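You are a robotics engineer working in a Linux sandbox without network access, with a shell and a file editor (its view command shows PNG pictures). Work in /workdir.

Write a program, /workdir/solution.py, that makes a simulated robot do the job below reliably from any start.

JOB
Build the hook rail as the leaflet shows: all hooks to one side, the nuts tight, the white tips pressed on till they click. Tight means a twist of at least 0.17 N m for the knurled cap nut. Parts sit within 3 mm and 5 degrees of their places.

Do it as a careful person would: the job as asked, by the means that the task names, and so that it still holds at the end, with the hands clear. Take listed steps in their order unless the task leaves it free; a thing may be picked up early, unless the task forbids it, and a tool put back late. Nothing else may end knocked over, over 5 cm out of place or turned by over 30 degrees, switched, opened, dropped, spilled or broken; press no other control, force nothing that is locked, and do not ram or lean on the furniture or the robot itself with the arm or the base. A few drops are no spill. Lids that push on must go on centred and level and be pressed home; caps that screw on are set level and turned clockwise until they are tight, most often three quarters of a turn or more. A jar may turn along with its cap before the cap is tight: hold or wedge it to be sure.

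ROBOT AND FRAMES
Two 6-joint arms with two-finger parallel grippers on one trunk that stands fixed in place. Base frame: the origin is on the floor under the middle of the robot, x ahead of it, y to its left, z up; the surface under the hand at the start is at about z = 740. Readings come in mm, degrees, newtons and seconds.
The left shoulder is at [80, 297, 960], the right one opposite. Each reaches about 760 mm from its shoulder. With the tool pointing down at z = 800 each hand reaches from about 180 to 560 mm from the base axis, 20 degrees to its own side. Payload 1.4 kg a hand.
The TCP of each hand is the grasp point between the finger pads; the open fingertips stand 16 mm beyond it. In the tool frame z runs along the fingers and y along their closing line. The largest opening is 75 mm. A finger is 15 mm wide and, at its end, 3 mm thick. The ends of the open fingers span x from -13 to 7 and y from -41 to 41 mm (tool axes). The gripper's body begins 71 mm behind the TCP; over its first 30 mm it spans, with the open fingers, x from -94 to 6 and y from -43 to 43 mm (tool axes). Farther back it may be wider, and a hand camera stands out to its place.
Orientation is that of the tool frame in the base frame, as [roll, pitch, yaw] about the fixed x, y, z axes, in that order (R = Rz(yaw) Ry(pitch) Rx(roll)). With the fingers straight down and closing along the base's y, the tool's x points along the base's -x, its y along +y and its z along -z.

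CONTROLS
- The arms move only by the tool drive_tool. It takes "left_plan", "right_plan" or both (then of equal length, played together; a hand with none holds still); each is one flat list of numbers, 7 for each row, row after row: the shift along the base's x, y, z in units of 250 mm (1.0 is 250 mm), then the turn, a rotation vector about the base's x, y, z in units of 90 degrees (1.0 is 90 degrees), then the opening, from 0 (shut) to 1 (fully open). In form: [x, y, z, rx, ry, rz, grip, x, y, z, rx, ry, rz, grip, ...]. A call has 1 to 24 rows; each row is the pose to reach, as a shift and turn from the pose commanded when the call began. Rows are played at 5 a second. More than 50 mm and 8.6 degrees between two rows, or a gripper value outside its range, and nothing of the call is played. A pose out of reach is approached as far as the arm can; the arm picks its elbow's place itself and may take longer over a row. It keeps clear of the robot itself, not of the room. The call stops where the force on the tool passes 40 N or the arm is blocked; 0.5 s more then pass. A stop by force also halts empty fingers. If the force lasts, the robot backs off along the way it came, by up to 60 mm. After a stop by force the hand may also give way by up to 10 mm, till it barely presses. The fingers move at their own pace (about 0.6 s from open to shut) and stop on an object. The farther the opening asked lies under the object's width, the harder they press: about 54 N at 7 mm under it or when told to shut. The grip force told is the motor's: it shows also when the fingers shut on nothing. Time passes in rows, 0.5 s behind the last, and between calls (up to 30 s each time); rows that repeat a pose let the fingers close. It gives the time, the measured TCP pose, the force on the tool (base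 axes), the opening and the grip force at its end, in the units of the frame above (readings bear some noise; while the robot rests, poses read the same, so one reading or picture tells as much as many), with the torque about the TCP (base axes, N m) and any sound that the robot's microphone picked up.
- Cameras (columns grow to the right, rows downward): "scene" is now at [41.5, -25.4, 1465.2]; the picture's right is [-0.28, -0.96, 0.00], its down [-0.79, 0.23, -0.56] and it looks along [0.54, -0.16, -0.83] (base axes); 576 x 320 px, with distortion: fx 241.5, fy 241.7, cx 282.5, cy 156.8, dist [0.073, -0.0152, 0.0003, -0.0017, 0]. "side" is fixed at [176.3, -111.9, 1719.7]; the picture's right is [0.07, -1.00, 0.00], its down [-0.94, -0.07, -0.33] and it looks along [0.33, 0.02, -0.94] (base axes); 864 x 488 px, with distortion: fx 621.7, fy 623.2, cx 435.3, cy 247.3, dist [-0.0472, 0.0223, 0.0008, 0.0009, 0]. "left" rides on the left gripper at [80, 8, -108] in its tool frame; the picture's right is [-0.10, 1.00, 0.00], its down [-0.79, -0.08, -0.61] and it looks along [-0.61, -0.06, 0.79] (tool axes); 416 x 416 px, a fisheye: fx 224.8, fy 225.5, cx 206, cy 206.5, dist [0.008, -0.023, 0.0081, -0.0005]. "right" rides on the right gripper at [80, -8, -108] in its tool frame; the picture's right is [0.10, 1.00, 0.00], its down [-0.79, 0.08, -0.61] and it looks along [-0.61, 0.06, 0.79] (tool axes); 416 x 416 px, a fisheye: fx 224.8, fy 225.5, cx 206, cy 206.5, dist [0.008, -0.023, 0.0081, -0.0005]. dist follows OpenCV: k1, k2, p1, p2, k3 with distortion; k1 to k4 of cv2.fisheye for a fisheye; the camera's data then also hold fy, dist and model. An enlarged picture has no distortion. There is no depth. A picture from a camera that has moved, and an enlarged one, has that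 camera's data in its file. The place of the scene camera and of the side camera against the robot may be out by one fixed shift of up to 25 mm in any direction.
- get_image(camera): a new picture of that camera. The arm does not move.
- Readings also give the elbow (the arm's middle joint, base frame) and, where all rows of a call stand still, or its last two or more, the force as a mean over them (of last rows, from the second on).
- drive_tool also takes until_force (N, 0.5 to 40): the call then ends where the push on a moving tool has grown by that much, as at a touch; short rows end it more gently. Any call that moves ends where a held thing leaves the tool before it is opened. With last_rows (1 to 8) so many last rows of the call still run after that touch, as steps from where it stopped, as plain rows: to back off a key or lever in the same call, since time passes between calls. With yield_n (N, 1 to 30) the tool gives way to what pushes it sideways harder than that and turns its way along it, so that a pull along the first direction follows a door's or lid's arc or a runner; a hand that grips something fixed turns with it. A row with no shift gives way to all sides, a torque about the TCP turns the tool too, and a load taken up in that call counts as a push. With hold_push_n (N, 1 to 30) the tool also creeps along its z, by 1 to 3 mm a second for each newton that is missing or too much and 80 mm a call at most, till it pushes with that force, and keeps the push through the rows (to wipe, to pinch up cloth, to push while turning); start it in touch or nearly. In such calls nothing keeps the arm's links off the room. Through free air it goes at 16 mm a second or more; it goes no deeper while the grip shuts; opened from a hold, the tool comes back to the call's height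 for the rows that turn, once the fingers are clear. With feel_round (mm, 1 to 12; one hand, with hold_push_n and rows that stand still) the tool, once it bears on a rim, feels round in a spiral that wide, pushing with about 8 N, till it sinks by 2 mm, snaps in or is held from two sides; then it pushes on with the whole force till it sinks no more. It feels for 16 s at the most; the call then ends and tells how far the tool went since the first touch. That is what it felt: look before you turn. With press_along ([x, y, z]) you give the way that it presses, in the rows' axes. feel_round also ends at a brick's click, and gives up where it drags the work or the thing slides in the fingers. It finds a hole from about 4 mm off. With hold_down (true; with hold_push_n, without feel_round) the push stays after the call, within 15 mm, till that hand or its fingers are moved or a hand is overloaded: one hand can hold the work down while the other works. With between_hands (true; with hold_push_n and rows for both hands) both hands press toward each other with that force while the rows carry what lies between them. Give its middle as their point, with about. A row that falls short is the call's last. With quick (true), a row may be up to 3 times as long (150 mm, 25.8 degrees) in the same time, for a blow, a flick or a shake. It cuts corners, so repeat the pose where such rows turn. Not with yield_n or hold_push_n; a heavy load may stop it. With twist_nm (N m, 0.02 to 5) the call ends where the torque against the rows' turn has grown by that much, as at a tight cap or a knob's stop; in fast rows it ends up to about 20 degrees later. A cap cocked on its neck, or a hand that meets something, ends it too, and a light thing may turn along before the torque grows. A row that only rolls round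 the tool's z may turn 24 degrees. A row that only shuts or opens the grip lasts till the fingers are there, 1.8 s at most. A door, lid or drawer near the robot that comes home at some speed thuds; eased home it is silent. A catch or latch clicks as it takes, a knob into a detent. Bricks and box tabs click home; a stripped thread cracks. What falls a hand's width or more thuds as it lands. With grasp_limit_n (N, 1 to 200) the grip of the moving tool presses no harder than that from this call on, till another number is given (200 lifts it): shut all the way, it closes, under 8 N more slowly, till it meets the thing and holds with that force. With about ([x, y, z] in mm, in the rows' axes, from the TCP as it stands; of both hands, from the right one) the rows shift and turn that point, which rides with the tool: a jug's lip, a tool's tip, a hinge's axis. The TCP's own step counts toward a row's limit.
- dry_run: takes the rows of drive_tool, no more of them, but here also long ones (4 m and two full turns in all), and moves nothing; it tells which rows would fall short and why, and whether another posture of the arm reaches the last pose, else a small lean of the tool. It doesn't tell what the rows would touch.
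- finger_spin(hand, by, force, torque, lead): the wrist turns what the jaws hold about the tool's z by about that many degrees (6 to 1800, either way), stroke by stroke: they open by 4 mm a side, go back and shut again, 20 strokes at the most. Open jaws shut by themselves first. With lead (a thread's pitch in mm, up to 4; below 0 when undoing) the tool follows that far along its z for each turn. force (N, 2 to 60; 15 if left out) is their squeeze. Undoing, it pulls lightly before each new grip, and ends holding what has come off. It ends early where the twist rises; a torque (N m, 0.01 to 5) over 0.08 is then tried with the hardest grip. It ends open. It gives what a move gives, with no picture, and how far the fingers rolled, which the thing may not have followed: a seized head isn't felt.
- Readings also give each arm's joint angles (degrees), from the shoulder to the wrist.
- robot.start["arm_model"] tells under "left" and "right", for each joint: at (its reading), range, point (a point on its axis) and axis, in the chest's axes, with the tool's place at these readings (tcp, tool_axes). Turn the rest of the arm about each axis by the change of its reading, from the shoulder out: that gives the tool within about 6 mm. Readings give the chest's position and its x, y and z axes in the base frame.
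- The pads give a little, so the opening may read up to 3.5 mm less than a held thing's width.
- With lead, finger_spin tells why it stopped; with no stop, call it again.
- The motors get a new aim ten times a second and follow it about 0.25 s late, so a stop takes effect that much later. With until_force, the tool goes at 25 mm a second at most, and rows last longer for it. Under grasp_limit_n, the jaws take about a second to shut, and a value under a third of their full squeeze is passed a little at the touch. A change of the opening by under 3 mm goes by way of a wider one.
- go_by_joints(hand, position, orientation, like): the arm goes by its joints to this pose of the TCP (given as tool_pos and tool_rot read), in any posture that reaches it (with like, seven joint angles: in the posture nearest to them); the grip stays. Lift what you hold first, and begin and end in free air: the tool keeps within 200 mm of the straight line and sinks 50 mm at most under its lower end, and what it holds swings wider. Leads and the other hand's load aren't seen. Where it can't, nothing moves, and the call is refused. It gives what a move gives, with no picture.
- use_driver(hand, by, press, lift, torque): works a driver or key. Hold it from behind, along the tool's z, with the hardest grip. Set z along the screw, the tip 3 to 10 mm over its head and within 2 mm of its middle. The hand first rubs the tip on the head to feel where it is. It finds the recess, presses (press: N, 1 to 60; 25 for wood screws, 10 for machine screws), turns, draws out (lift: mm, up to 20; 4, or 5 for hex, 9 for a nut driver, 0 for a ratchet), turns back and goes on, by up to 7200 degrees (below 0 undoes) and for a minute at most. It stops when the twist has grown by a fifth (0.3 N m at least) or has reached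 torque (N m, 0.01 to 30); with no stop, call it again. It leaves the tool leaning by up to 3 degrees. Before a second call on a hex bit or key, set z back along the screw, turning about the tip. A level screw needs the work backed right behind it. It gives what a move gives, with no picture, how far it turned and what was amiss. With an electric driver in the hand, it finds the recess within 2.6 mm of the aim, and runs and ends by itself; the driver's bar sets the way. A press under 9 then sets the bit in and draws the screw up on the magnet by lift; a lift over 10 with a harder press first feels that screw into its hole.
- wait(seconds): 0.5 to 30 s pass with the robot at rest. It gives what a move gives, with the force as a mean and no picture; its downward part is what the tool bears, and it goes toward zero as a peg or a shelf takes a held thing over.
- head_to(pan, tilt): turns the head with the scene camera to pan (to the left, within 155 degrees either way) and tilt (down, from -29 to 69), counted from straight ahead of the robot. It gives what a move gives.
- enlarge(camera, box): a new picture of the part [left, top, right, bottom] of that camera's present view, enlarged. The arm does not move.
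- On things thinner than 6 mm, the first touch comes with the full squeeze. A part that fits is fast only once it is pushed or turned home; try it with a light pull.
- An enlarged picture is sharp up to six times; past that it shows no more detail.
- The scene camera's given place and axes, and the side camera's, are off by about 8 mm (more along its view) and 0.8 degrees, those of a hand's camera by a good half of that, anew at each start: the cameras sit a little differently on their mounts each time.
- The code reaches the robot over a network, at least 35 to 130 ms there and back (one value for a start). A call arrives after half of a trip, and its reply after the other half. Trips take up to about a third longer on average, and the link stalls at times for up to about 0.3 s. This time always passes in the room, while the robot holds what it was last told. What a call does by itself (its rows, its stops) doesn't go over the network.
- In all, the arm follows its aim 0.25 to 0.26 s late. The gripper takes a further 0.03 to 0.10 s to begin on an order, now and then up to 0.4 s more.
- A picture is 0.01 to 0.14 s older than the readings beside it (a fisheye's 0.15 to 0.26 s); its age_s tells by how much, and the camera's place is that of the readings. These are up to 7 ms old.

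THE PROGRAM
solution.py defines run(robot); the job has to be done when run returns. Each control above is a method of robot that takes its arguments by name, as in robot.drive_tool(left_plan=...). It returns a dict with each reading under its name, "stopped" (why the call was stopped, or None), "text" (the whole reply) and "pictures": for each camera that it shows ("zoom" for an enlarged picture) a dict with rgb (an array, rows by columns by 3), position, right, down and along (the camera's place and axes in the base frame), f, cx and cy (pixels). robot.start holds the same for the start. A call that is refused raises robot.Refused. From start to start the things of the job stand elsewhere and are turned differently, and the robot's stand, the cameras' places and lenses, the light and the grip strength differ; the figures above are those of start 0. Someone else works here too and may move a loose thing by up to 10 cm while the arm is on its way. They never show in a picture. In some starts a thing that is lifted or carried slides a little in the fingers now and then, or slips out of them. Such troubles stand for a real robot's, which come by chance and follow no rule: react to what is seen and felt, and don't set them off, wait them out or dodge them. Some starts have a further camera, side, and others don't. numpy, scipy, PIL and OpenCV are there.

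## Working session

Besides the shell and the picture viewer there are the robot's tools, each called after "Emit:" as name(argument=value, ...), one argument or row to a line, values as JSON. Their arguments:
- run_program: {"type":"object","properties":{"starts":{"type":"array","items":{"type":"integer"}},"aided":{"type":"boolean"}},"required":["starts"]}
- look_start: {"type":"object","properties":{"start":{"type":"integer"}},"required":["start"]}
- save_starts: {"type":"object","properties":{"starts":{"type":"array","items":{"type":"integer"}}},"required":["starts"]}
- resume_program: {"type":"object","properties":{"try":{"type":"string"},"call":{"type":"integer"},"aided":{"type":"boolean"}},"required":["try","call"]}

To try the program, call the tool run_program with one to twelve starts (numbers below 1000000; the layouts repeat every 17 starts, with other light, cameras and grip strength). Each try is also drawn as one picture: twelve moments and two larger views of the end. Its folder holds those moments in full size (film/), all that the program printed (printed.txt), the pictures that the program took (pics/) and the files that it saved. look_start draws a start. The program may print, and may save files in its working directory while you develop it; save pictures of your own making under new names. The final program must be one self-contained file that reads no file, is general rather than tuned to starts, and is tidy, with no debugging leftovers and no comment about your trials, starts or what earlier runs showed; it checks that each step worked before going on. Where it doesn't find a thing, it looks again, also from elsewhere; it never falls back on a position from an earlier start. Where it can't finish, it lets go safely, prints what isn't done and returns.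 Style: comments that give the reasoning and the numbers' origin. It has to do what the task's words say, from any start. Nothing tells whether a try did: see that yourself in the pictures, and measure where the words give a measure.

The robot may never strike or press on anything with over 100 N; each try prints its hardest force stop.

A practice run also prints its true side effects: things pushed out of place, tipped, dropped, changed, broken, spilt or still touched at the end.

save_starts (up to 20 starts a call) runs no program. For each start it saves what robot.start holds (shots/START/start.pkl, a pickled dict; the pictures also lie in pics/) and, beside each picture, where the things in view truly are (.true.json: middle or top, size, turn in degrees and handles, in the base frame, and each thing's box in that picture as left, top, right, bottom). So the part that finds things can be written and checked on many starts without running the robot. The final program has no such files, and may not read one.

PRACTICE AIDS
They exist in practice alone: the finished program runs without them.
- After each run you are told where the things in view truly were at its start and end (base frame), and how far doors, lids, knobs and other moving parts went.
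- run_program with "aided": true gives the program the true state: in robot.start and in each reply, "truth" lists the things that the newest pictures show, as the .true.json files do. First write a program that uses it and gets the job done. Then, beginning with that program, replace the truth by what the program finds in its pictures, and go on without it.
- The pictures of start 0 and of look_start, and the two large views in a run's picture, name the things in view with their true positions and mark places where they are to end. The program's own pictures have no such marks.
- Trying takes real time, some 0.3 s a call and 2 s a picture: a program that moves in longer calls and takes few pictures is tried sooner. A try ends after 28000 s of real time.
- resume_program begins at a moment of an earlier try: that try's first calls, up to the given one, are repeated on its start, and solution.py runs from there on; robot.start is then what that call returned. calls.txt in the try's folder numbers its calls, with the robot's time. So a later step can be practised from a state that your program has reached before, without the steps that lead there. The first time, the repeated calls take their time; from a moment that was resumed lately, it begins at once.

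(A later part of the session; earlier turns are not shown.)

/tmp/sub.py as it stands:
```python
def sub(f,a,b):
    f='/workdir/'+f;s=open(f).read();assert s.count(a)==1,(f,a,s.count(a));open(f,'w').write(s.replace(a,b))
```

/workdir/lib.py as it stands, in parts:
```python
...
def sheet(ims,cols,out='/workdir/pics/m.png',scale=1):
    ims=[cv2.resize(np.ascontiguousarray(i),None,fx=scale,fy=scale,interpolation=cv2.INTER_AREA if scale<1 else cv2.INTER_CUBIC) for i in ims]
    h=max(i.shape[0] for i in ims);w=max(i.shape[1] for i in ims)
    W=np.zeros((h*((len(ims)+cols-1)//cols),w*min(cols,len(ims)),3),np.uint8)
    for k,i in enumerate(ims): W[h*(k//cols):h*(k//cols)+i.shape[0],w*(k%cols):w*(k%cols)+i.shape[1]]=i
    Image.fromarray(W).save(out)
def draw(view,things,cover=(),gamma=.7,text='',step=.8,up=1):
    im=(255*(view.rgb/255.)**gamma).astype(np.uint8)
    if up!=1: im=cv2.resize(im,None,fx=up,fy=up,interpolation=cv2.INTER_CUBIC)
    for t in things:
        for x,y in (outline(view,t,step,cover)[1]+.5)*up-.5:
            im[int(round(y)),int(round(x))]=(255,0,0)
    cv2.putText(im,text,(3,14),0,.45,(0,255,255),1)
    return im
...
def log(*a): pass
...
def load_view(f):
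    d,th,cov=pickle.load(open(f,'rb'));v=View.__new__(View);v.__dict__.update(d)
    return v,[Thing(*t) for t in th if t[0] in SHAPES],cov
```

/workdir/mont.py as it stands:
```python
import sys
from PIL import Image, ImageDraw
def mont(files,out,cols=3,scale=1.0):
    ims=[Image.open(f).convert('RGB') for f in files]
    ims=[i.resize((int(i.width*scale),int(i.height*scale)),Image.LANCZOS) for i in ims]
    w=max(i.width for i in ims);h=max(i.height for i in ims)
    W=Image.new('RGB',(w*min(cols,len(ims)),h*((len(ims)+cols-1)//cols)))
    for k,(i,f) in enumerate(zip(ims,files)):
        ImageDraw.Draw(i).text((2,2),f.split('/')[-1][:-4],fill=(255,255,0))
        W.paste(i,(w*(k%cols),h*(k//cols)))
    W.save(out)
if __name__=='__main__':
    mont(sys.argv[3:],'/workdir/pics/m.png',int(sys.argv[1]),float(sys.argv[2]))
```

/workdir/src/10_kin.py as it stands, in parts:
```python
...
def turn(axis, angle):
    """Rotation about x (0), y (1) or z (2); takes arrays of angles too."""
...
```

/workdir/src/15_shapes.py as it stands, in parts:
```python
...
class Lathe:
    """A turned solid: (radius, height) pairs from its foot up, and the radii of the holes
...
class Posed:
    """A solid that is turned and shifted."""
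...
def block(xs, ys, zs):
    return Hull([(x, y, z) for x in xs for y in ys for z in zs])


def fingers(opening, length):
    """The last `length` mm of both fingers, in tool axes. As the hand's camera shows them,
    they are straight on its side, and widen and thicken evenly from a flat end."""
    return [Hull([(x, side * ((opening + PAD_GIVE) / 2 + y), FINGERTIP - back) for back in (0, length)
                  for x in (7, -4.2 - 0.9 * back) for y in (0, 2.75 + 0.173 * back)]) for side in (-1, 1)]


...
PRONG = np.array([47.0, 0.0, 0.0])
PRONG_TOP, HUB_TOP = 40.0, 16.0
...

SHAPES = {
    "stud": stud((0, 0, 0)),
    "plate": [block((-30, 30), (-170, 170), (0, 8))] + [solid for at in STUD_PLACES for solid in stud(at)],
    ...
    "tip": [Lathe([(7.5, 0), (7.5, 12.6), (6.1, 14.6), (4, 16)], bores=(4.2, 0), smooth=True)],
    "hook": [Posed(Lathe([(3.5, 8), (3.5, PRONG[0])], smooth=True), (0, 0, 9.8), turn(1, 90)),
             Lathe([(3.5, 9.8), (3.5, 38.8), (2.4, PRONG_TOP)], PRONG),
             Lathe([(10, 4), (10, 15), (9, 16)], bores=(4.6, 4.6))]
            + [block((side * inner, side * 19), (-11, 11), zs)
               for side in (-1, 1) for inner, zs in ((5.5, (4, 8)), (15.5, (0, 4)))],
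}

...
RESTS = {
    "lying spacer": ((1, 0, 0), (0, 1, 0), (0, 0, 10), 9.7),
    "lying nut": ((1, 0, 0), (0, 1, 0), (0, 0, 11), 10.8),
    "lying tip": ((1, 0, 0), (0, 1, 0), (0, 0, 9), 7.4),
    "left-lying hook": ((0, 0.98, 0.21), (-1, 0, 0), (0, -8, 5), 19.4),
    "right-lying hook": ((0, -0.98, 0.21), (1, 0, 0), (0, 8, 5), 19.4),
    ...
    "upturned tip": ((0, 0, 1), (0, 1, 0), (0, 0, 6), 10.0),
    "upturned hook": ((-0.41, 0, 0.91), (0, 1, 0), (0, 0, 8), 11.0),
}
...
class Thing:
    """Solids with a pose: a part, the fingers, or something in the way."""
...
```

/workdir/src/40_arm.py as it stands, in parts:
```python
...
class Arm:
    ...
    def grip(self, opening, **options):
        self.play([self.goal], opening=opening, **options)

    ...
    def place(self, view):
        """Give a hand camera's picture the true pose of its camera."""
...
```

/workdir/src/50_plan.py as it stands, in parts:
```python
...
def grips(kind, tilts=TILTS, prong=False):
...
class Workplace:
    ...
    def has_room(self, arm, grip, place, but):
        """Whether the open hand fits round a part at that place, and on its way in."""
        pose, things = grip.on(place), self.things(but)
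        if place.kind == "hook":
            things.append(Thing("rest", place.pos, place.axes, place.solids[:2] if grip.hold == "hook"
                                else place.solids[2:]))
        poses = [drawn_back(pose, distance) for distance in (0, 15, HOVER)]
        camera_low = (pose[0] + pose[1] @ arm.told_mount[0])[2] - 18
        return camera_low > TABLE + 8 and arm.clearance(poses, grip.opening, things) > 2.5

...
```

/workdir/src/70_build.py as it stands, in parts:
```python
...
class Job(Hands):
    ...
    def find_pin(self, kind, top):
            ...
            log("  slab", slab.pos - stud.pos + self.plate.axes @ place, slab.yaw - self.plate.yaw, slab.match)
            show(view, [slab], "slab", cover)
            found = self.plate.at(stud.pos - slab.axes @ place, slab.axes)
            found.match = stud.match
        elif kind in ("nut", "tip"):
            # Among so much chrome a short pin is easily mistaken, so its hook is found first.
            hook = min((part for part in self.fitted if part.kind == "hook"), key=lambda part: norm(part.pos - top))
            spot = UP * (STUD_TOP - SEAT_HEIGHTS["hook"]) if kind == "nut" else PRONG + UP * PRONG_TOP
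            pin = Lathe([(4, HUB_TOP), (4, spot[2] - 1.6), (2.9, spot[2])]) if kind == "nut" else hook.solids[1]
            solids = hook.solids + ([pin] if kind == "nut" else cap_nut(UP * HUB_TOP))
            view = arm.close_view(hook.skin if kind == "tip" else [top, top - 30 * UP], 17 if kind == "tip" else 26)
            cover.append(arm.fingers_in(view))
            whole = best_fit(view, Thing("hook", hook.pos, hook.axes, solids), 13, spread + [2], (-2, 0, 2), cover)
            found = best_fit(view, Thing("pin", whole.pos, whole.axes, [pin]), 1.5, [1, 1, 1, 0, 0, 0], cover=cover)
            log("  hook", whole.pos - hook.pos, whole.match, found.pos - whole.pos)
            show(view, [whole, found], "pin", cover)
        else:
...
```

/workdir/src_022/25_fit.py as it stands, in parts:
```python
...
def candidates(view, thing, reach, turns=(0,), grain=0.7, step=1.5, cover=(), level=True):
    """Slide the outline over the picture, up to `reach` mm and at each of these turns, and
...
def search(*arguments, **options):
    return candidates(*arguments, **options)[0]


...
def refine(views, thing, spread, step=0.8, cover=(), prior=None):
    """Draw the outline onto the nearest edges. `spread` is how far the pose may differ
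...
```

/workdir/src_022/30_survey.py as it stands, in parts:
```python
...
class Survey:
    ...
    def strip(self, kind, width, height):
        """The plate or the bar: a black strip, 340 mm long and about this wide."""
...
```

View /workdir/pics/m.png

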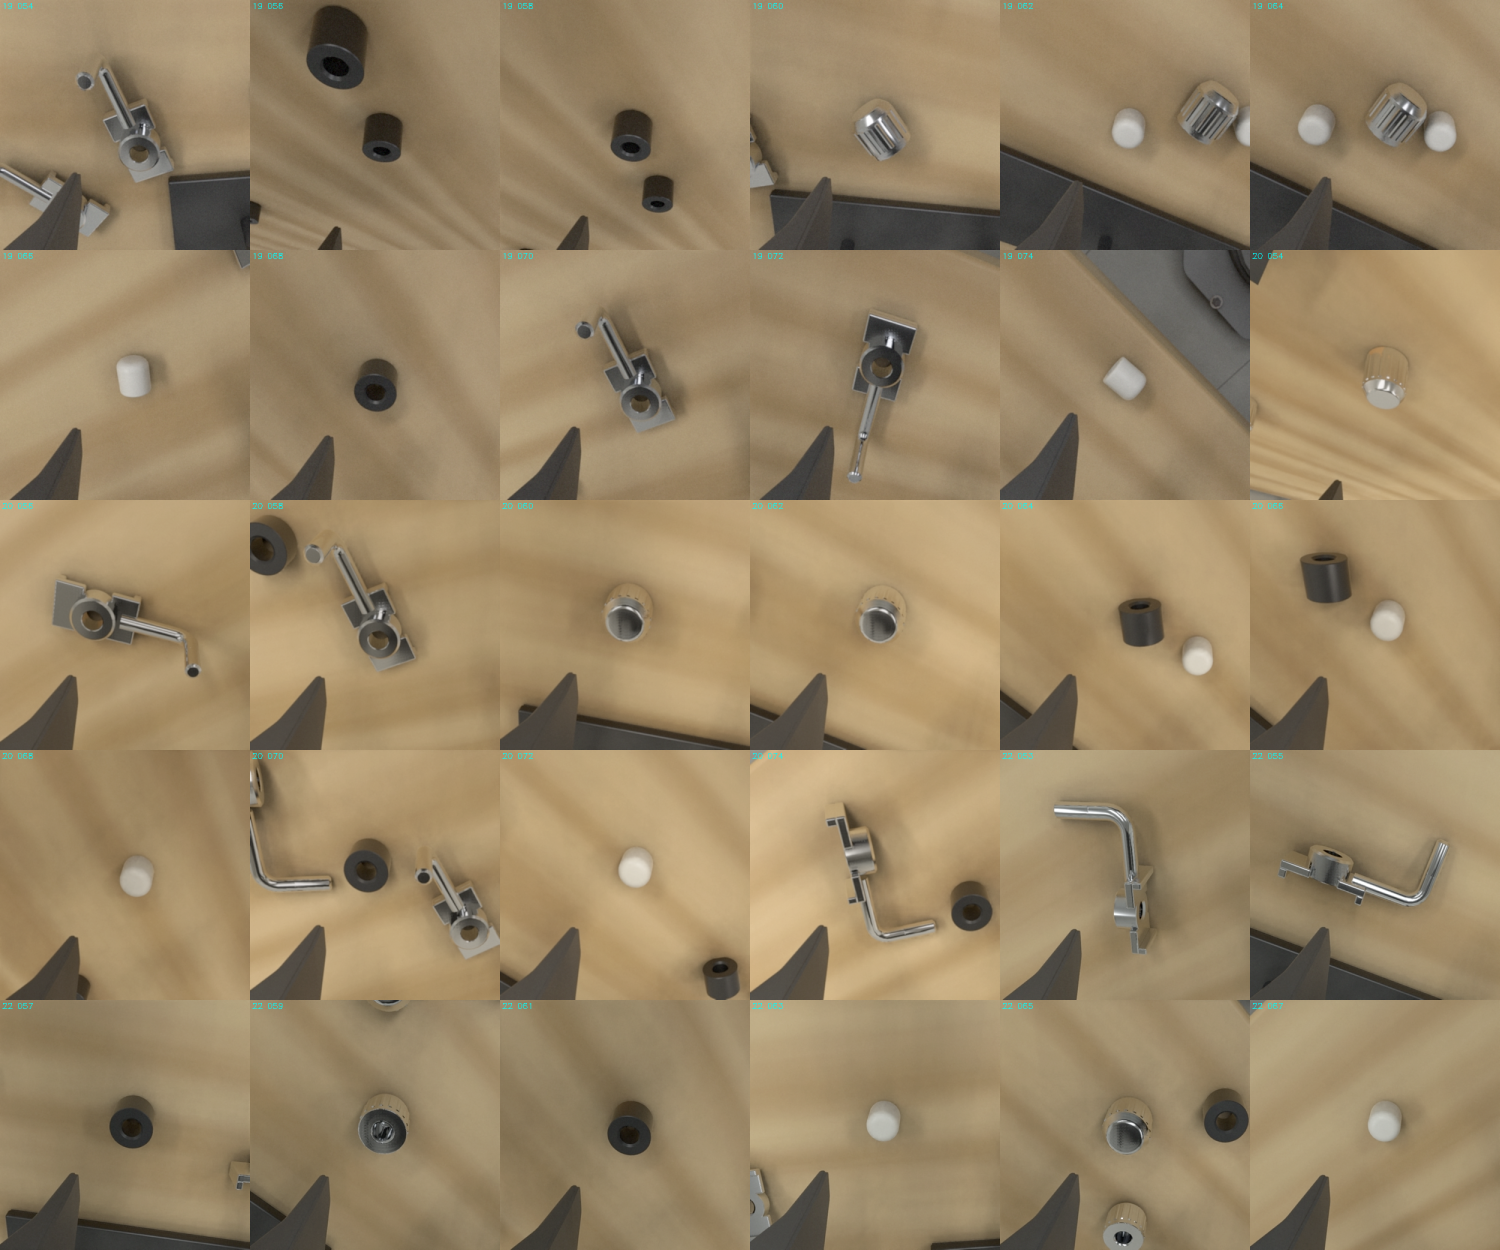

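View /workdir/pics/m2.png

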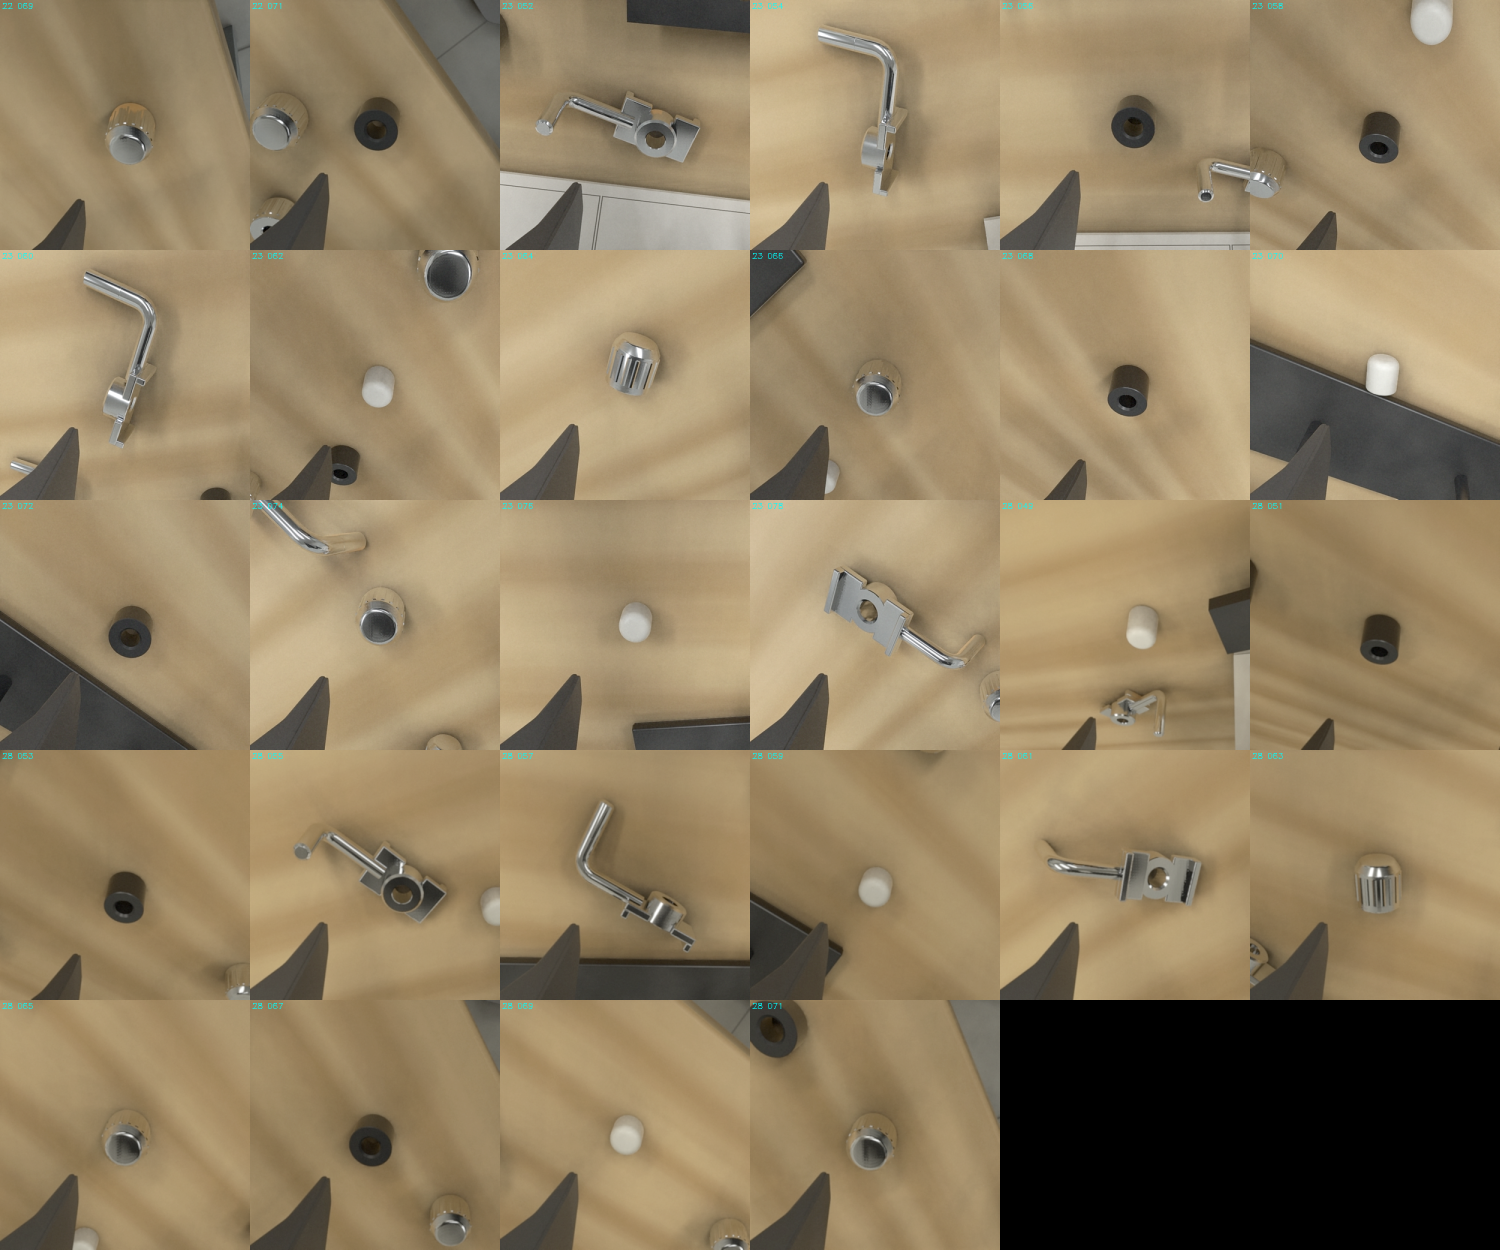

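```bash
cd /workdir && ls /tmp/*.py; echo $PYTHONPATH; python3 -c "import sys;print(sys.path)"; cat runs/023_start19/printed.txt | head; ls runs/023_start19 | grep -v "^v[0-9]"
```

```text
/tmp/a.py
/tmp/sub.py
calls.txt
end.pkl
film
film.png
log.txt
pics
printed.txt
solution.py
```

```bash
cd /workdir && for s in 19 20 22 23 28; do echo "=== $s"; grep -v "settle\|^table\|^fingers" runs/023_start$s/log.txt | cut -c1-150 | grep -B5 "SETBACK" ; done
```

```text
=== 19
shut 20.20 [-0.2  0.3  2.6] [0.3 0.1 0.5]
held 20.20 [ 0.1  0.4 -0. ] [-0.4 -1.5 -0. ] 0.47
== drop nut [ 400. -240.  740.] 76.64 -48 
look tip [ 2.9 11.1  0.8] [ 3.3 11.2  0.1] 0.00 0.94
look tip [-1.   0.2  0.8] [-0.7  0.   0.7] 0.00 0.84
SETBACK the fingers met something beside a tip
=== 20
set down True [-1.  -1.5 -0.5]
look hook [-8.4 -1.6  0.3] [-8.3 -1.5  0.1] -1.11 0.68
look hook [-0.3  0.  -0.2] [-0.2 -0.   0. ] -1.93 0.52
shut 19.60 [ 2.2 -0.3  3.4] [-0.3 -2.4 -0.9]
held 19.20 [ 0.3 -0.6  0.1] [-0.5 -0.   0.4] 0.30
SETBACK a hook does not lie in the hand as it should
--
look spacer [ 0.7 -0.2 -0.2] [ 0.5 -0.  -0.4] 0.00 0.80
shut 17.80 [0.9 1.7 3. ] [ 0.4  0.  -1.1]
held 17.50 [ 1.1 -0.   0.6] [ 0.1  1.4 -0.1] 0.95
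== drop spacer [340. -20. 740.] 82.31 -48 
look hook [16.3  7.6  0. ] [16.3  7.6  0. ] 4.02 0.00
SETBACK a hook is not where it was
--
== drop spacer [ 320. -440.  740.] 55.02 -48 
look hook [-8.6 -2.3  0.3] [-8.8 -2.3  0. ] 1.78 0.59
look hook [ 0.  -0.5  1. ] [ 0.1 -0.3  0.6] 0.63 0.50
shut 20.60 [-0.6  1.1  1.3] [ 0.3  0.4 -1. ]
held 20.60 [ 0.3 -0.2 -0.9] [ 0.8  1.2 -4.6] 0.27
SETBACK a hook does not lie in the hand as it should
=== 22
look tip [ 0.7 -0.   0.9] [ 0.4  0.4 -0.2] 0.00 1.00
shut 13.80 [-2.   0.5  1.5] [-0.2  0.2 -0.9]
held 13.80 [-0.1 -0.1 -0. ] [ 1.5  0.6 -0. ] 0.93
== drop tip [ 320. -520.  740.] 50.09 -48 
look spacer [-1.7 17.8  0. ] [-1.7 17.8  0. ] 0.00 0.00
SETBACK a spacer is not where it was
=== 23
cal [ 0.1  0.4 -0.  -1.7 -0.5  0.3  3.9 -5.5  2.9 -0.3 -0.7 -0.2 -0.3  0.8  0.2] [ 383.1 -157.8  739.7] [0.3 0.7 0.8 1.3 1.  0.8 0.2 0.6 1.7 1.7 2.3 2
== far 0 180 [ 554.3 -293.9  740. ]
look hook [-2.3  1.2 -0.4] [-2.5  1.1 -0.1] -0.14 0.59
look hook [ 0.6 -0.4 -0.8] [ 0.4 -0.  -0.9] 1.42 0.74
shut 18.80 [ 0.5 -0.4  0.1] [0.  0.  0.3]
SETBACK a hook has slipped out of the hand
--
held 18.80 [-0.8  0.  -0. ] [-0.3  0.8 -0. ] 0.93
== drop spacer [ 300. -100.  740.] 61.61 -48 
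look hook [-4.1  3.7  0. ] [-4.1  3.7  0. ] -0.48 0.63
look hook [ 0.5  0.3 -0.1] [0.1 0.1 0.3] -2.37 0.57
shut 18.80 [1.  0.1 3.1] [-0.4 -1.6  0.1]
SETBACK a hook has slipped out of the hand
=== 28
shut 20.20 [1.5 0.7 2.6] [ 0.1 -0.  -0.4]
held 20.20 [-0.7 -0.  -1.2] [-0.  -0.1 -0. ] 0.49
== drop nut [320. -80. 740.] 74.73 48 
look tip [2.7 0.7 1.3] [3.3 0.7 0.2] 0.00 1.00
look tip [ 0.5 -1.  -0. ] [ 0.8 -0.3 -1.1] 0.00 0.00
SETBACK a tip is not where it was
```

```bash
cd /workdir && python3 - <<'E'
import glob,cv2,numpy as np
from lib import *
out=[]
for s in (19,20,22,23,28):
    for fn in sorted(glob.glob(f'runs/023_start{s}/v*.pkl')):
        if any(k in fn for k in ('map','_id','stud','fingers','plate')): continue
        out.append(fn)
# find via log order
import re
for s in (19,20,22,23,28):
    L=[l for l in open(f'runs/023_start{s}/log.txt') if l.startswith(('look','held','SETBACK'))]
    fs=[f for f in out if f'start{s}/' in f]
    i=0;prev=[]
    for l in L:
        if l.startswith('SETBACK'): print(s,[p.split('/')[-1] for p in prev[-2:]],l.strip())
        else: prev.append(fs[i]);i+=1
E
```

```text
19 ['v051_tip.pkl', 'v052_tip.pkl'] SETBACK the fingers met something beside a tip
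20 ['v029_hook.pkl', 'v030_hook.pkl'] SETBACK a hook does not lie in the hand as it should
20 ['v039_spacer.pkl', 'v040_hook.pkl'] SETBACK a hook is not where it was
20 ['v051_hook.pkl', 'v052_hook.pkl'] SETBACK a hook does not lie in the hand as it should
22 ['v047_tip.pkl', 'v048_spacer.pkl'] SETBACK a spacer is not where it was
23 ['v023_hook.pkl', 'v024_hook.pkl'] SETBACK a hook has slipped out of the hand
23 ['v037_hook.pkl', 'v038_hook.pkl'] SETBACK a hook has slipped out of the hand
28 ['v040_tip.pkl', 'v041_tip.pkl'] SETBACK a tip is not where it was
```

```bash
cd /workdir && R=runs/023_start; python3 mont.py 4 1 ${R}19/v051_tip.jpg ${R}19/v052_tip.jpg ${R}20/v029_hook.jpg ${R}20/v030_hook.jpg ${R}20/v040_hook.jpg ${R}20/v051_hook.jpg ${R}20/v052_hook.jpg ${R}22/v048_spacer.jpg ${R}28/v040_tip.jpg ${R}28/v041_tip.jpg ${R}23/v024_hook.jpg ${R}23/v038_hook.jpg
```

```text
(no output)
```

View /workdir/pics/m.png

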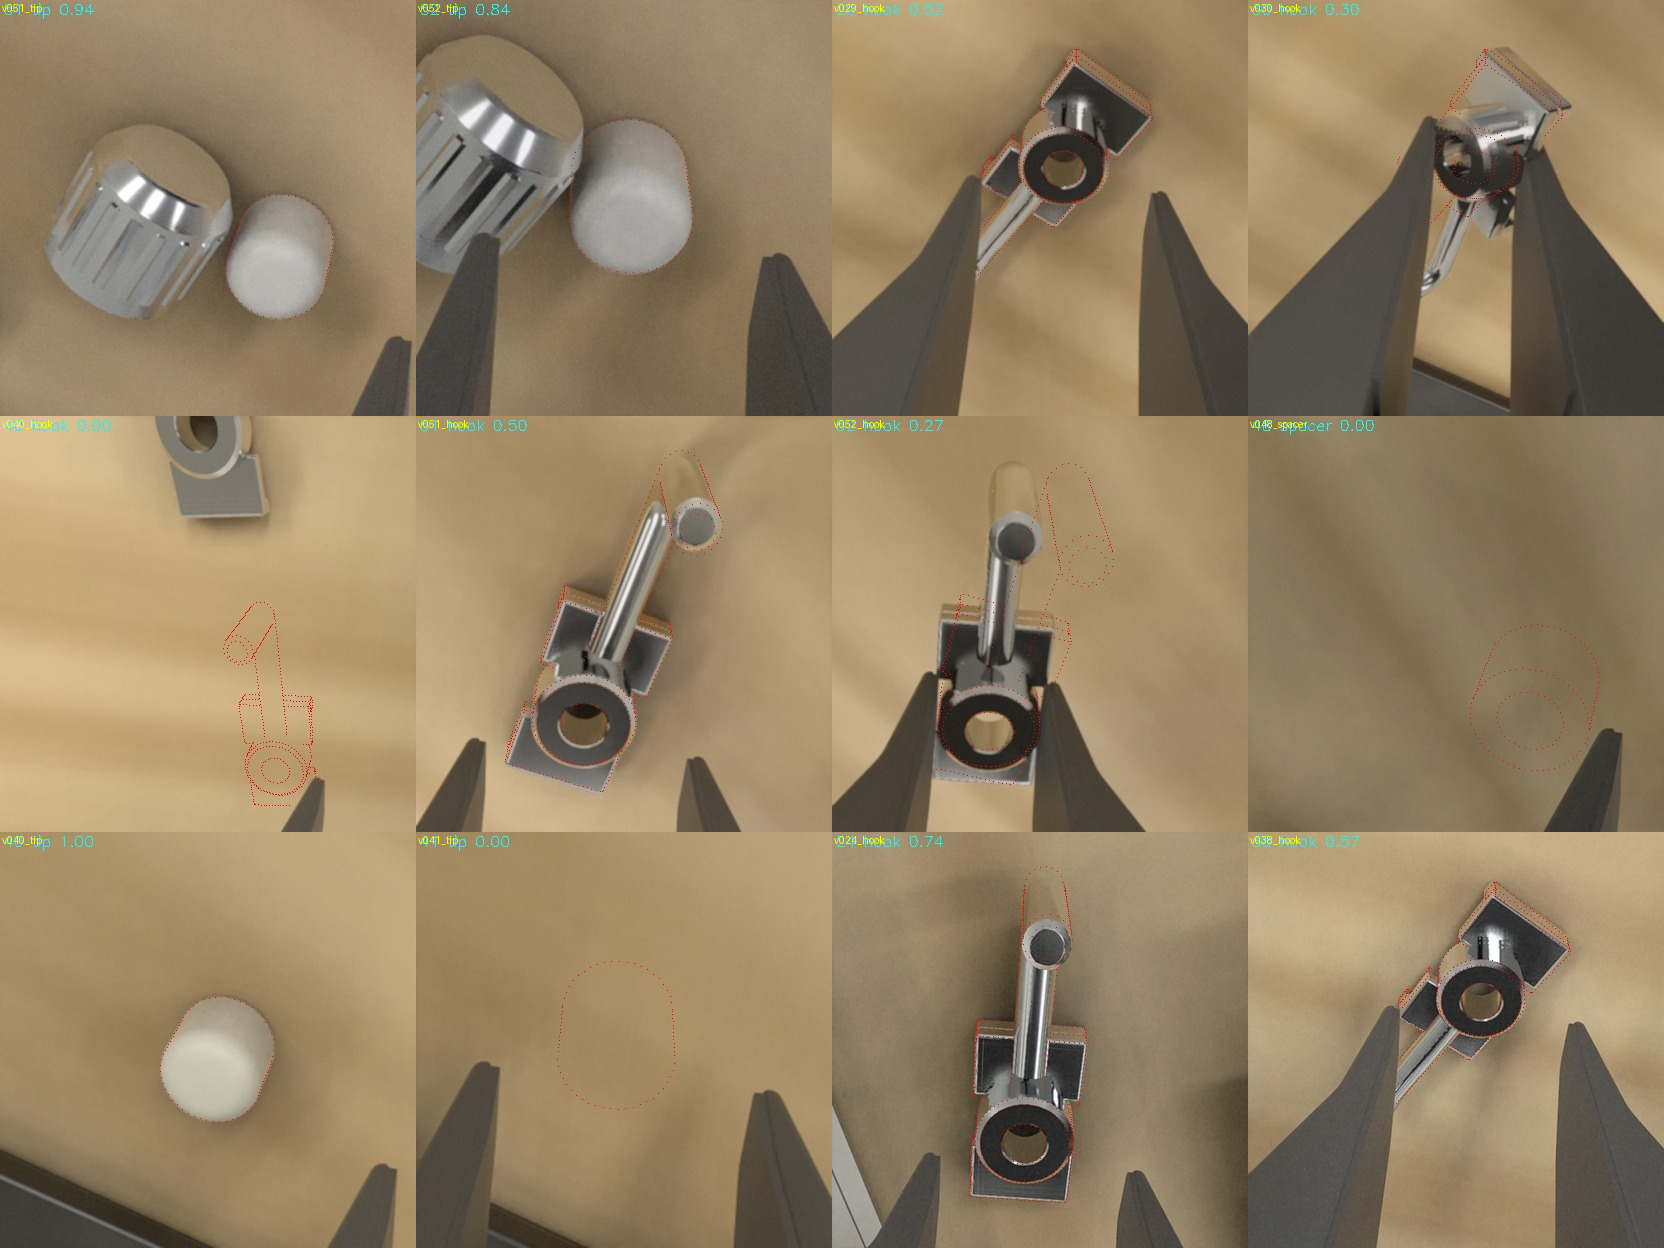

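```bash
cd /workdir
python3 - <<'E'
from sub import sub
sub('src/15_shapes.py','''    "hook": [Posed(Lathe([(3.5, 8), (3.5, PRONG[0])], smooth=True), (0, 0, 9.8), turn(1, 90)),
             Lathe([(3.5, 9.8), (3.5, 38.8), (2.4, PRONG_TOP)], PRONG),
             Lathe([(10, 4), (10, 15), (9, 16)], bores=(4.6, 4.6))]
            + [block((side * inner, side * 19), (-11, 11), zs)
               for side in (-1, 1) for inner, zs in ((5.5, (4, 8)), (15.5, (0, 4)))],
}''','''    "hook": HOOK_ARM + HOOK_BODY,
}''')
sub('src/15_shapes.py','''SHAPES = {
    "stud"''','''HOOK_ARM = [Lathe([(3.5, 15), (3.5, 38.8), (2.4, PRONG_TOP)], PRONG),                  # prong, bend and rod
            Posed(Lathe([(3.5, -1.3), (3.5, 8.8)], smooth=True), (41.7, 0, 9.8), turn(1, 45)),
            Posed(Lathe([(3.5, 8), (3.5, 42)], smooth=True), (0, 0, 9.8), turn(1, 90))]
HOOK_BODY = [Lathe([(10, 4), (10, 15), (9, HUB_TOP)], bores=(4.6, 4.6))] + [           # hub, saddle and lips
    block((side * inner, side * 19), (-11, 11), zs) for side in (-1, 1) for inner, zs in ((5.5, (4, 8)), (15.5, (0, 4)))]
SHAPES = {
    "stud"''')
sub('src/15_shapes.py','"upturned hook": ((-0.41, 0, 0.91), (0, 1, 0)','"upturned hook": ((-0.41, 0, 0.91), (0, -1, 0)')
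sub('src/70_build.py','else hook.solids[1]','else HOOK_ARM[0]')
sub('src/50_plan.py','''place.solids[:2] if grip.hold == "hook"
                                else place.solids[2:]))''','''HOOK_ARM if grip.hold == "hook" else HOOK_BODY))''')
E
cat > iddata.py <<'E'
from lib import *
LAB={19:'54 hook,56 spacer,58 spacer,60 lying nut,62 tip,64 lying nut,66 lying tip,68 spacer,70 hook,72 hook,74 lying tip',
20:'54 nut,56 hook,58 hook,60 nut,62 nut,64 lying spacer,66 tip,68 tip,70 spacer,72 tip,74 side',
22:'53 side,55 side,57 spacer,59 upturned nut,61 spacer,63 tip,65 nut,67 tip,69 nut,71 spacer',
23:'52 hook,54 side,56 spacer,58 spacer,60 side,62 tip,64 lying nut,66 nut,68 spacer,70 lying tip,72 spacer,74 nut,76 tip,78 upturned hook',
28:'49 tip,51 spacer,53 spacer,55 hook,57 side,59 tip,61 upturned hook,63 lying nut,65 nut,67 spacer,69 tip,71 nut'}
def data():
    for s,t in LAB.items():
        for e in t.split(','):
            n,lab=e.split(' ',1);n=int(n)
            vs=[load_view(f'runs/023_start{s}/v{k:03d}_id.pkl') for k in (n,n+1)]
            yield f'{s}/{n}',lab,[v[0] for v in vs],vs[0][1][0].pos
E
cat > /tmp/a.py <<'E'
from iddata import *
import time
from multiprocessing import Pool
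KINDS=['spacer','nut','tip','hook']+list(RESTS)
def job(e):
    name,lab,views,mid=e;t0=time.time()
    covers=[[Thing('fingers',*v.tool,fingers(75,80))] for v in views]
    out={}
    for kind in KINDS:
        hook=kind.endswith('hook');rnd=kind in ('spacer','nut','tip','upturned nut','upturned tip')
        turns=(0,) if rnd else range(0,360,6 if hook else 15)
        best=[]
        for rough in candidates(views[0],Thing(kind,mid),45 if hook else 18,turns,cover=covers[0]):
            a=refine(views[:1],rough,[3,3,1.5,0,0,6*(not rnd)],cover=covers[0])
            b=refine(views[1:],search(views[1],a,3,cover=covers[1]),[1,1,1,0,0,2*(not rnd)],cover=covers[1],prior=a)
            best.append([(t.pos,t.axes,t.match,getattr(t,'soft',0)) for t in (a,b)])
        out[kind]=best
    return name,lab,out,time.time()-t0
if __name__=='__main__':
    R=Pool(2).map(job,list(data()),1);pickle.dump(R,open('/tmp/id.pkl','wb'))
    for name,lab,out,t in R:
        sc=sorted(((max((a[2]+b[2])/2 for a,b in v),k) for k,v in out.items()),reverse=True)
        print(name,lab.ljust(14),' | '.join('%s %.2f'%(k,s) for s,k in sc[:4]),round(t))
E
OMP_NUM_THREADS=1 OPENBLAS_NUM_THREADS=1 timeout 570 python3 /tmp/a.py
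```

```text
19/54 hook           hook 0.53 | tip 0.48 | lying tip 0.47 | spacer 0.39 12
19/56 spacer         spacer 0.81 | lying tip 0.42 | lying spacer 0.40 | upturned tip 0.37 12
19/58 spacer         spacer 0.79 | tip 0.45 | lying tip 0.44 | lying spacer 0.36 12
19/60 lying nut      lying nut 0.55 | lying tip 0.51 | lying spacer 0.49 | tip 0.46 12
19/62 tip            tip 0.91 | upturned tip 0.47 | lying tip 0.42 | spacer 0.22 12
19/64 lying nut      lying tip 0.65 | lying spacer 0.44 | upturned tip 0.44 | spacer 0.42 12
19/66 lying tip      lying tip 0.97 | tip 0.39 | lying spacer 0.31 | upturned tip 0.31 12
19/68 spacer         spacer 0.79 | lying tip 0.45 | tip 0.42 | upturned tip 0.36 12
19/70 hook           hook 0.51 | tip 0.50 | lying tip 0.48 | spacer 0.46 13
19/72 hook           lying tip 0.55 | spacer 0.53 | lying spacer 0.49 | hook 0.48 13
19/74 lying tip      lying tip 0.83 | tip 0.35 | lying spacer 0.30 | upturned tip 0.27 13
20/54 nut            nut 0.53 | tip 0.45 | lying spacer 0.39 | lying nut 0.39 13
20/56 hook           hook 0.52 | spacer 0.52 | tip 0.46 | lying tip 0.42 13
20/58 hook           spacer 0.60 | hook 0.54 | lying tip 0.44 | tip 0.43 14
20/60 nut            tip 0.62 | lying tip 0.55 | nut 0.54 | spacer 0.45 14
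20/62 nut            tip 0.66 | lying tip 0.51 | nut 0.50 | upturned tip 0.47 14
20/64 lying spacer   lying spacer 0.80 | lying tip 0.45 | lying nut 0.30 | tip 0.27 14
20/66 tip            tip 0.94 | upturned tip 0.52 | lying tip 0.51 | lying spacer 0.24 14
20/68 tip            tip 1.00 | upturned tip 0.63 | lying tip 0.38 | spacer 0.22 13
20/70 spacer         spacer 0.83 | tip 0.42 | upturned tip 0.32 | nut 0.31 14
20/72 tip            tip 0.96 | upturned tip 0.55 | lying tip 0.48 | spacer 0.23 13
20/74 side           upturned tip 0.43 | tip 0.42 | lying tip 0.42 | left-lying hook 0.38 14
22/53 side           lying tip 0.42 | tip 0.37 | upturned tip 0.36 | left-lying hook 0.29 14
22/55 side           lying tip 0.52 | left-lying hook 0.51 | upturned tip 0.38 | lying nut 0.34 15
22/57 spacer         spacer 0.79 | upturned tip 0.37 | tip 0.33 | lying tip 0.33 14
22/59 upturned nut   upturned nut 0.72 | nut 0.48 | lying tip 0.47 | tip 0.46 14
22/61 spacer         spacer 0.80 | lying tip 0.45 | nut 0.34 | tip 0.33 13
22/63 tip            tip 1.00 | upturned tip 0.51 | lying tip 0.44 | lying spacer 0.20 14
22/65 nut            tip 0.67 | upturned tip 0.57 | nut 0.56 | upturned nut 0.48 14
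22/67 tip            tip 0.98 | upturned tip 0.59 | lying tip 0.43 | lying spacer 0.23 13
22/69 nut            upturned nut 0.59 | nut 0.54 | lying nut 0.45 | spacer 0.42 13
22/71 spacer         spacer 0.85 | lying tip 0.44 | tip 0.36 | nut 0.34 13
23/52 hook           hook 0.58 | spacer 0.54 | lying spacer 0.46 | lying tip 0.43 12
23/54 side           lying tip 0.48 | left-lying hook 0.47 | upturned tip 0.47 | tip 0.46 14
23/56 spacer         spacer 0.75 | tip 0.38 | upturned tip 0.33 | lying tip 0.30 13
23/58 spacer         spacer 0.82 | lying spacer 0.39 | tip 0.38 | lying tip 0.37 13
23/60 side           tip 0.53 | left-lying hook 0.52 | upturned tip 0.44 | lying spacer 0.43 14
23/62 tip            tip 0.99 | upturned tip 0.70 | lying tip 0.56 | lying spacer 0.29 13
23/64 lying nut      lying tip 0.56 | upturned tip 0.55 | tip 0.52 | lying nut 0.49 14
23/66 nut            nut 0.55 | tip 0.53 | upturned tip 0.53 | lying tip 0.49 13
23/68 spacer         spacer 0.77 | lying tip 0.42 | lying spacer 0.37 | upturned tip 0.37 13
23/70 lying tip      lying tip 1.00 | tip 0.42 | lying spacer 0.37 | upturned tip 0.32 13
23/72 spacer         spacer 0.82 | tip 0.39 | lying tip 0.36 | nut 0.34 13
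23/74 nut            tip 0.59 | nut 0.59 | upturned tip 0.55 | upturned nut 0.52 14
23/76 tip            tip 1.00 | upturned tip 0.66 | lying tip 0.43 | spacer 0.24 13
23/78 upturned hook  lying tip 0.45 | upturned hook 0.39 | tip 0.38 | lying spacer 0.33 13
28/49 tip            tip 0.99 | lying tip 0.63 | upturned tip 0.56 | lying spacer 0.27 13
28/51 spacer         spacer 0.83 | upturned tip 0.38 | tip 0.37 | lying spacer 0.37 14
28/53 spacer         spacer 0.82 | tip 0.35 | lying tip 0.34 | upturned tip 0.33 13
28/55 hook           spacer 0.53 | hook 0.48 | lying tip 0.46 | tip 0.42 14
28/57 side           lying tip 0.51 | tip 0.46 | lying spacer 0.43 | upturned tip 0.36 13
28/59 tip            tip 0.96 | upturned tip 0.59 | lying tip 0.53 | lying spacer 0.24 15
28/61 upturned hook  tip 0.43 | lying tip 0.42 | lying spacer 0.40 | upturned nut 0.35 14
28/63 lying nut      lying nut 0.65 | lying tip 0.55 | spacer 0.50 | upturned tip 0.48 14
28/65 nut            tip 0.71 | upturned tip 0.62 | lying tip 0.54 | nut 0.53 14
28/67 spacer         spacer 0.81 | lying tip 0.41 | upturned nut 0.36 | nut 0.35 14
28/69 tip            tip 0.94 | upturned tip 0.53 | lying tip 0.52 | lying spacer 0.24 13
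28/71 nut            upturned nut 0.51 | nut 0.51 | tip 0.49 | lying tip 0.49 12
```

```bash
cd /workdir && cat > /tmp/b.py <<'E'
from iddata import *
R={r[0]:r for r in pickle.load(open('/tmp/id.pkl','rb'))}
ims=[]
for name,lab,views,mid in data():
    if lab not in('side','upturned hook'): continue
    out=R[name][2]
    s,k,a,b=max((((a[2]+b[2])/2,k,a,b) for k in out if k.endswith('hook') for a,b in out[k]),key=lambda e:e[0])
    for v,t in zip(views,(a,b)):
        ims.append(draw(v,[Thing(k,t[0],t[1])],text='%s %s %.2f'%(name,k,t[2])))
sheet(ims,4)
E
python3 /tmp/b.py
```

```text
(no output)
```

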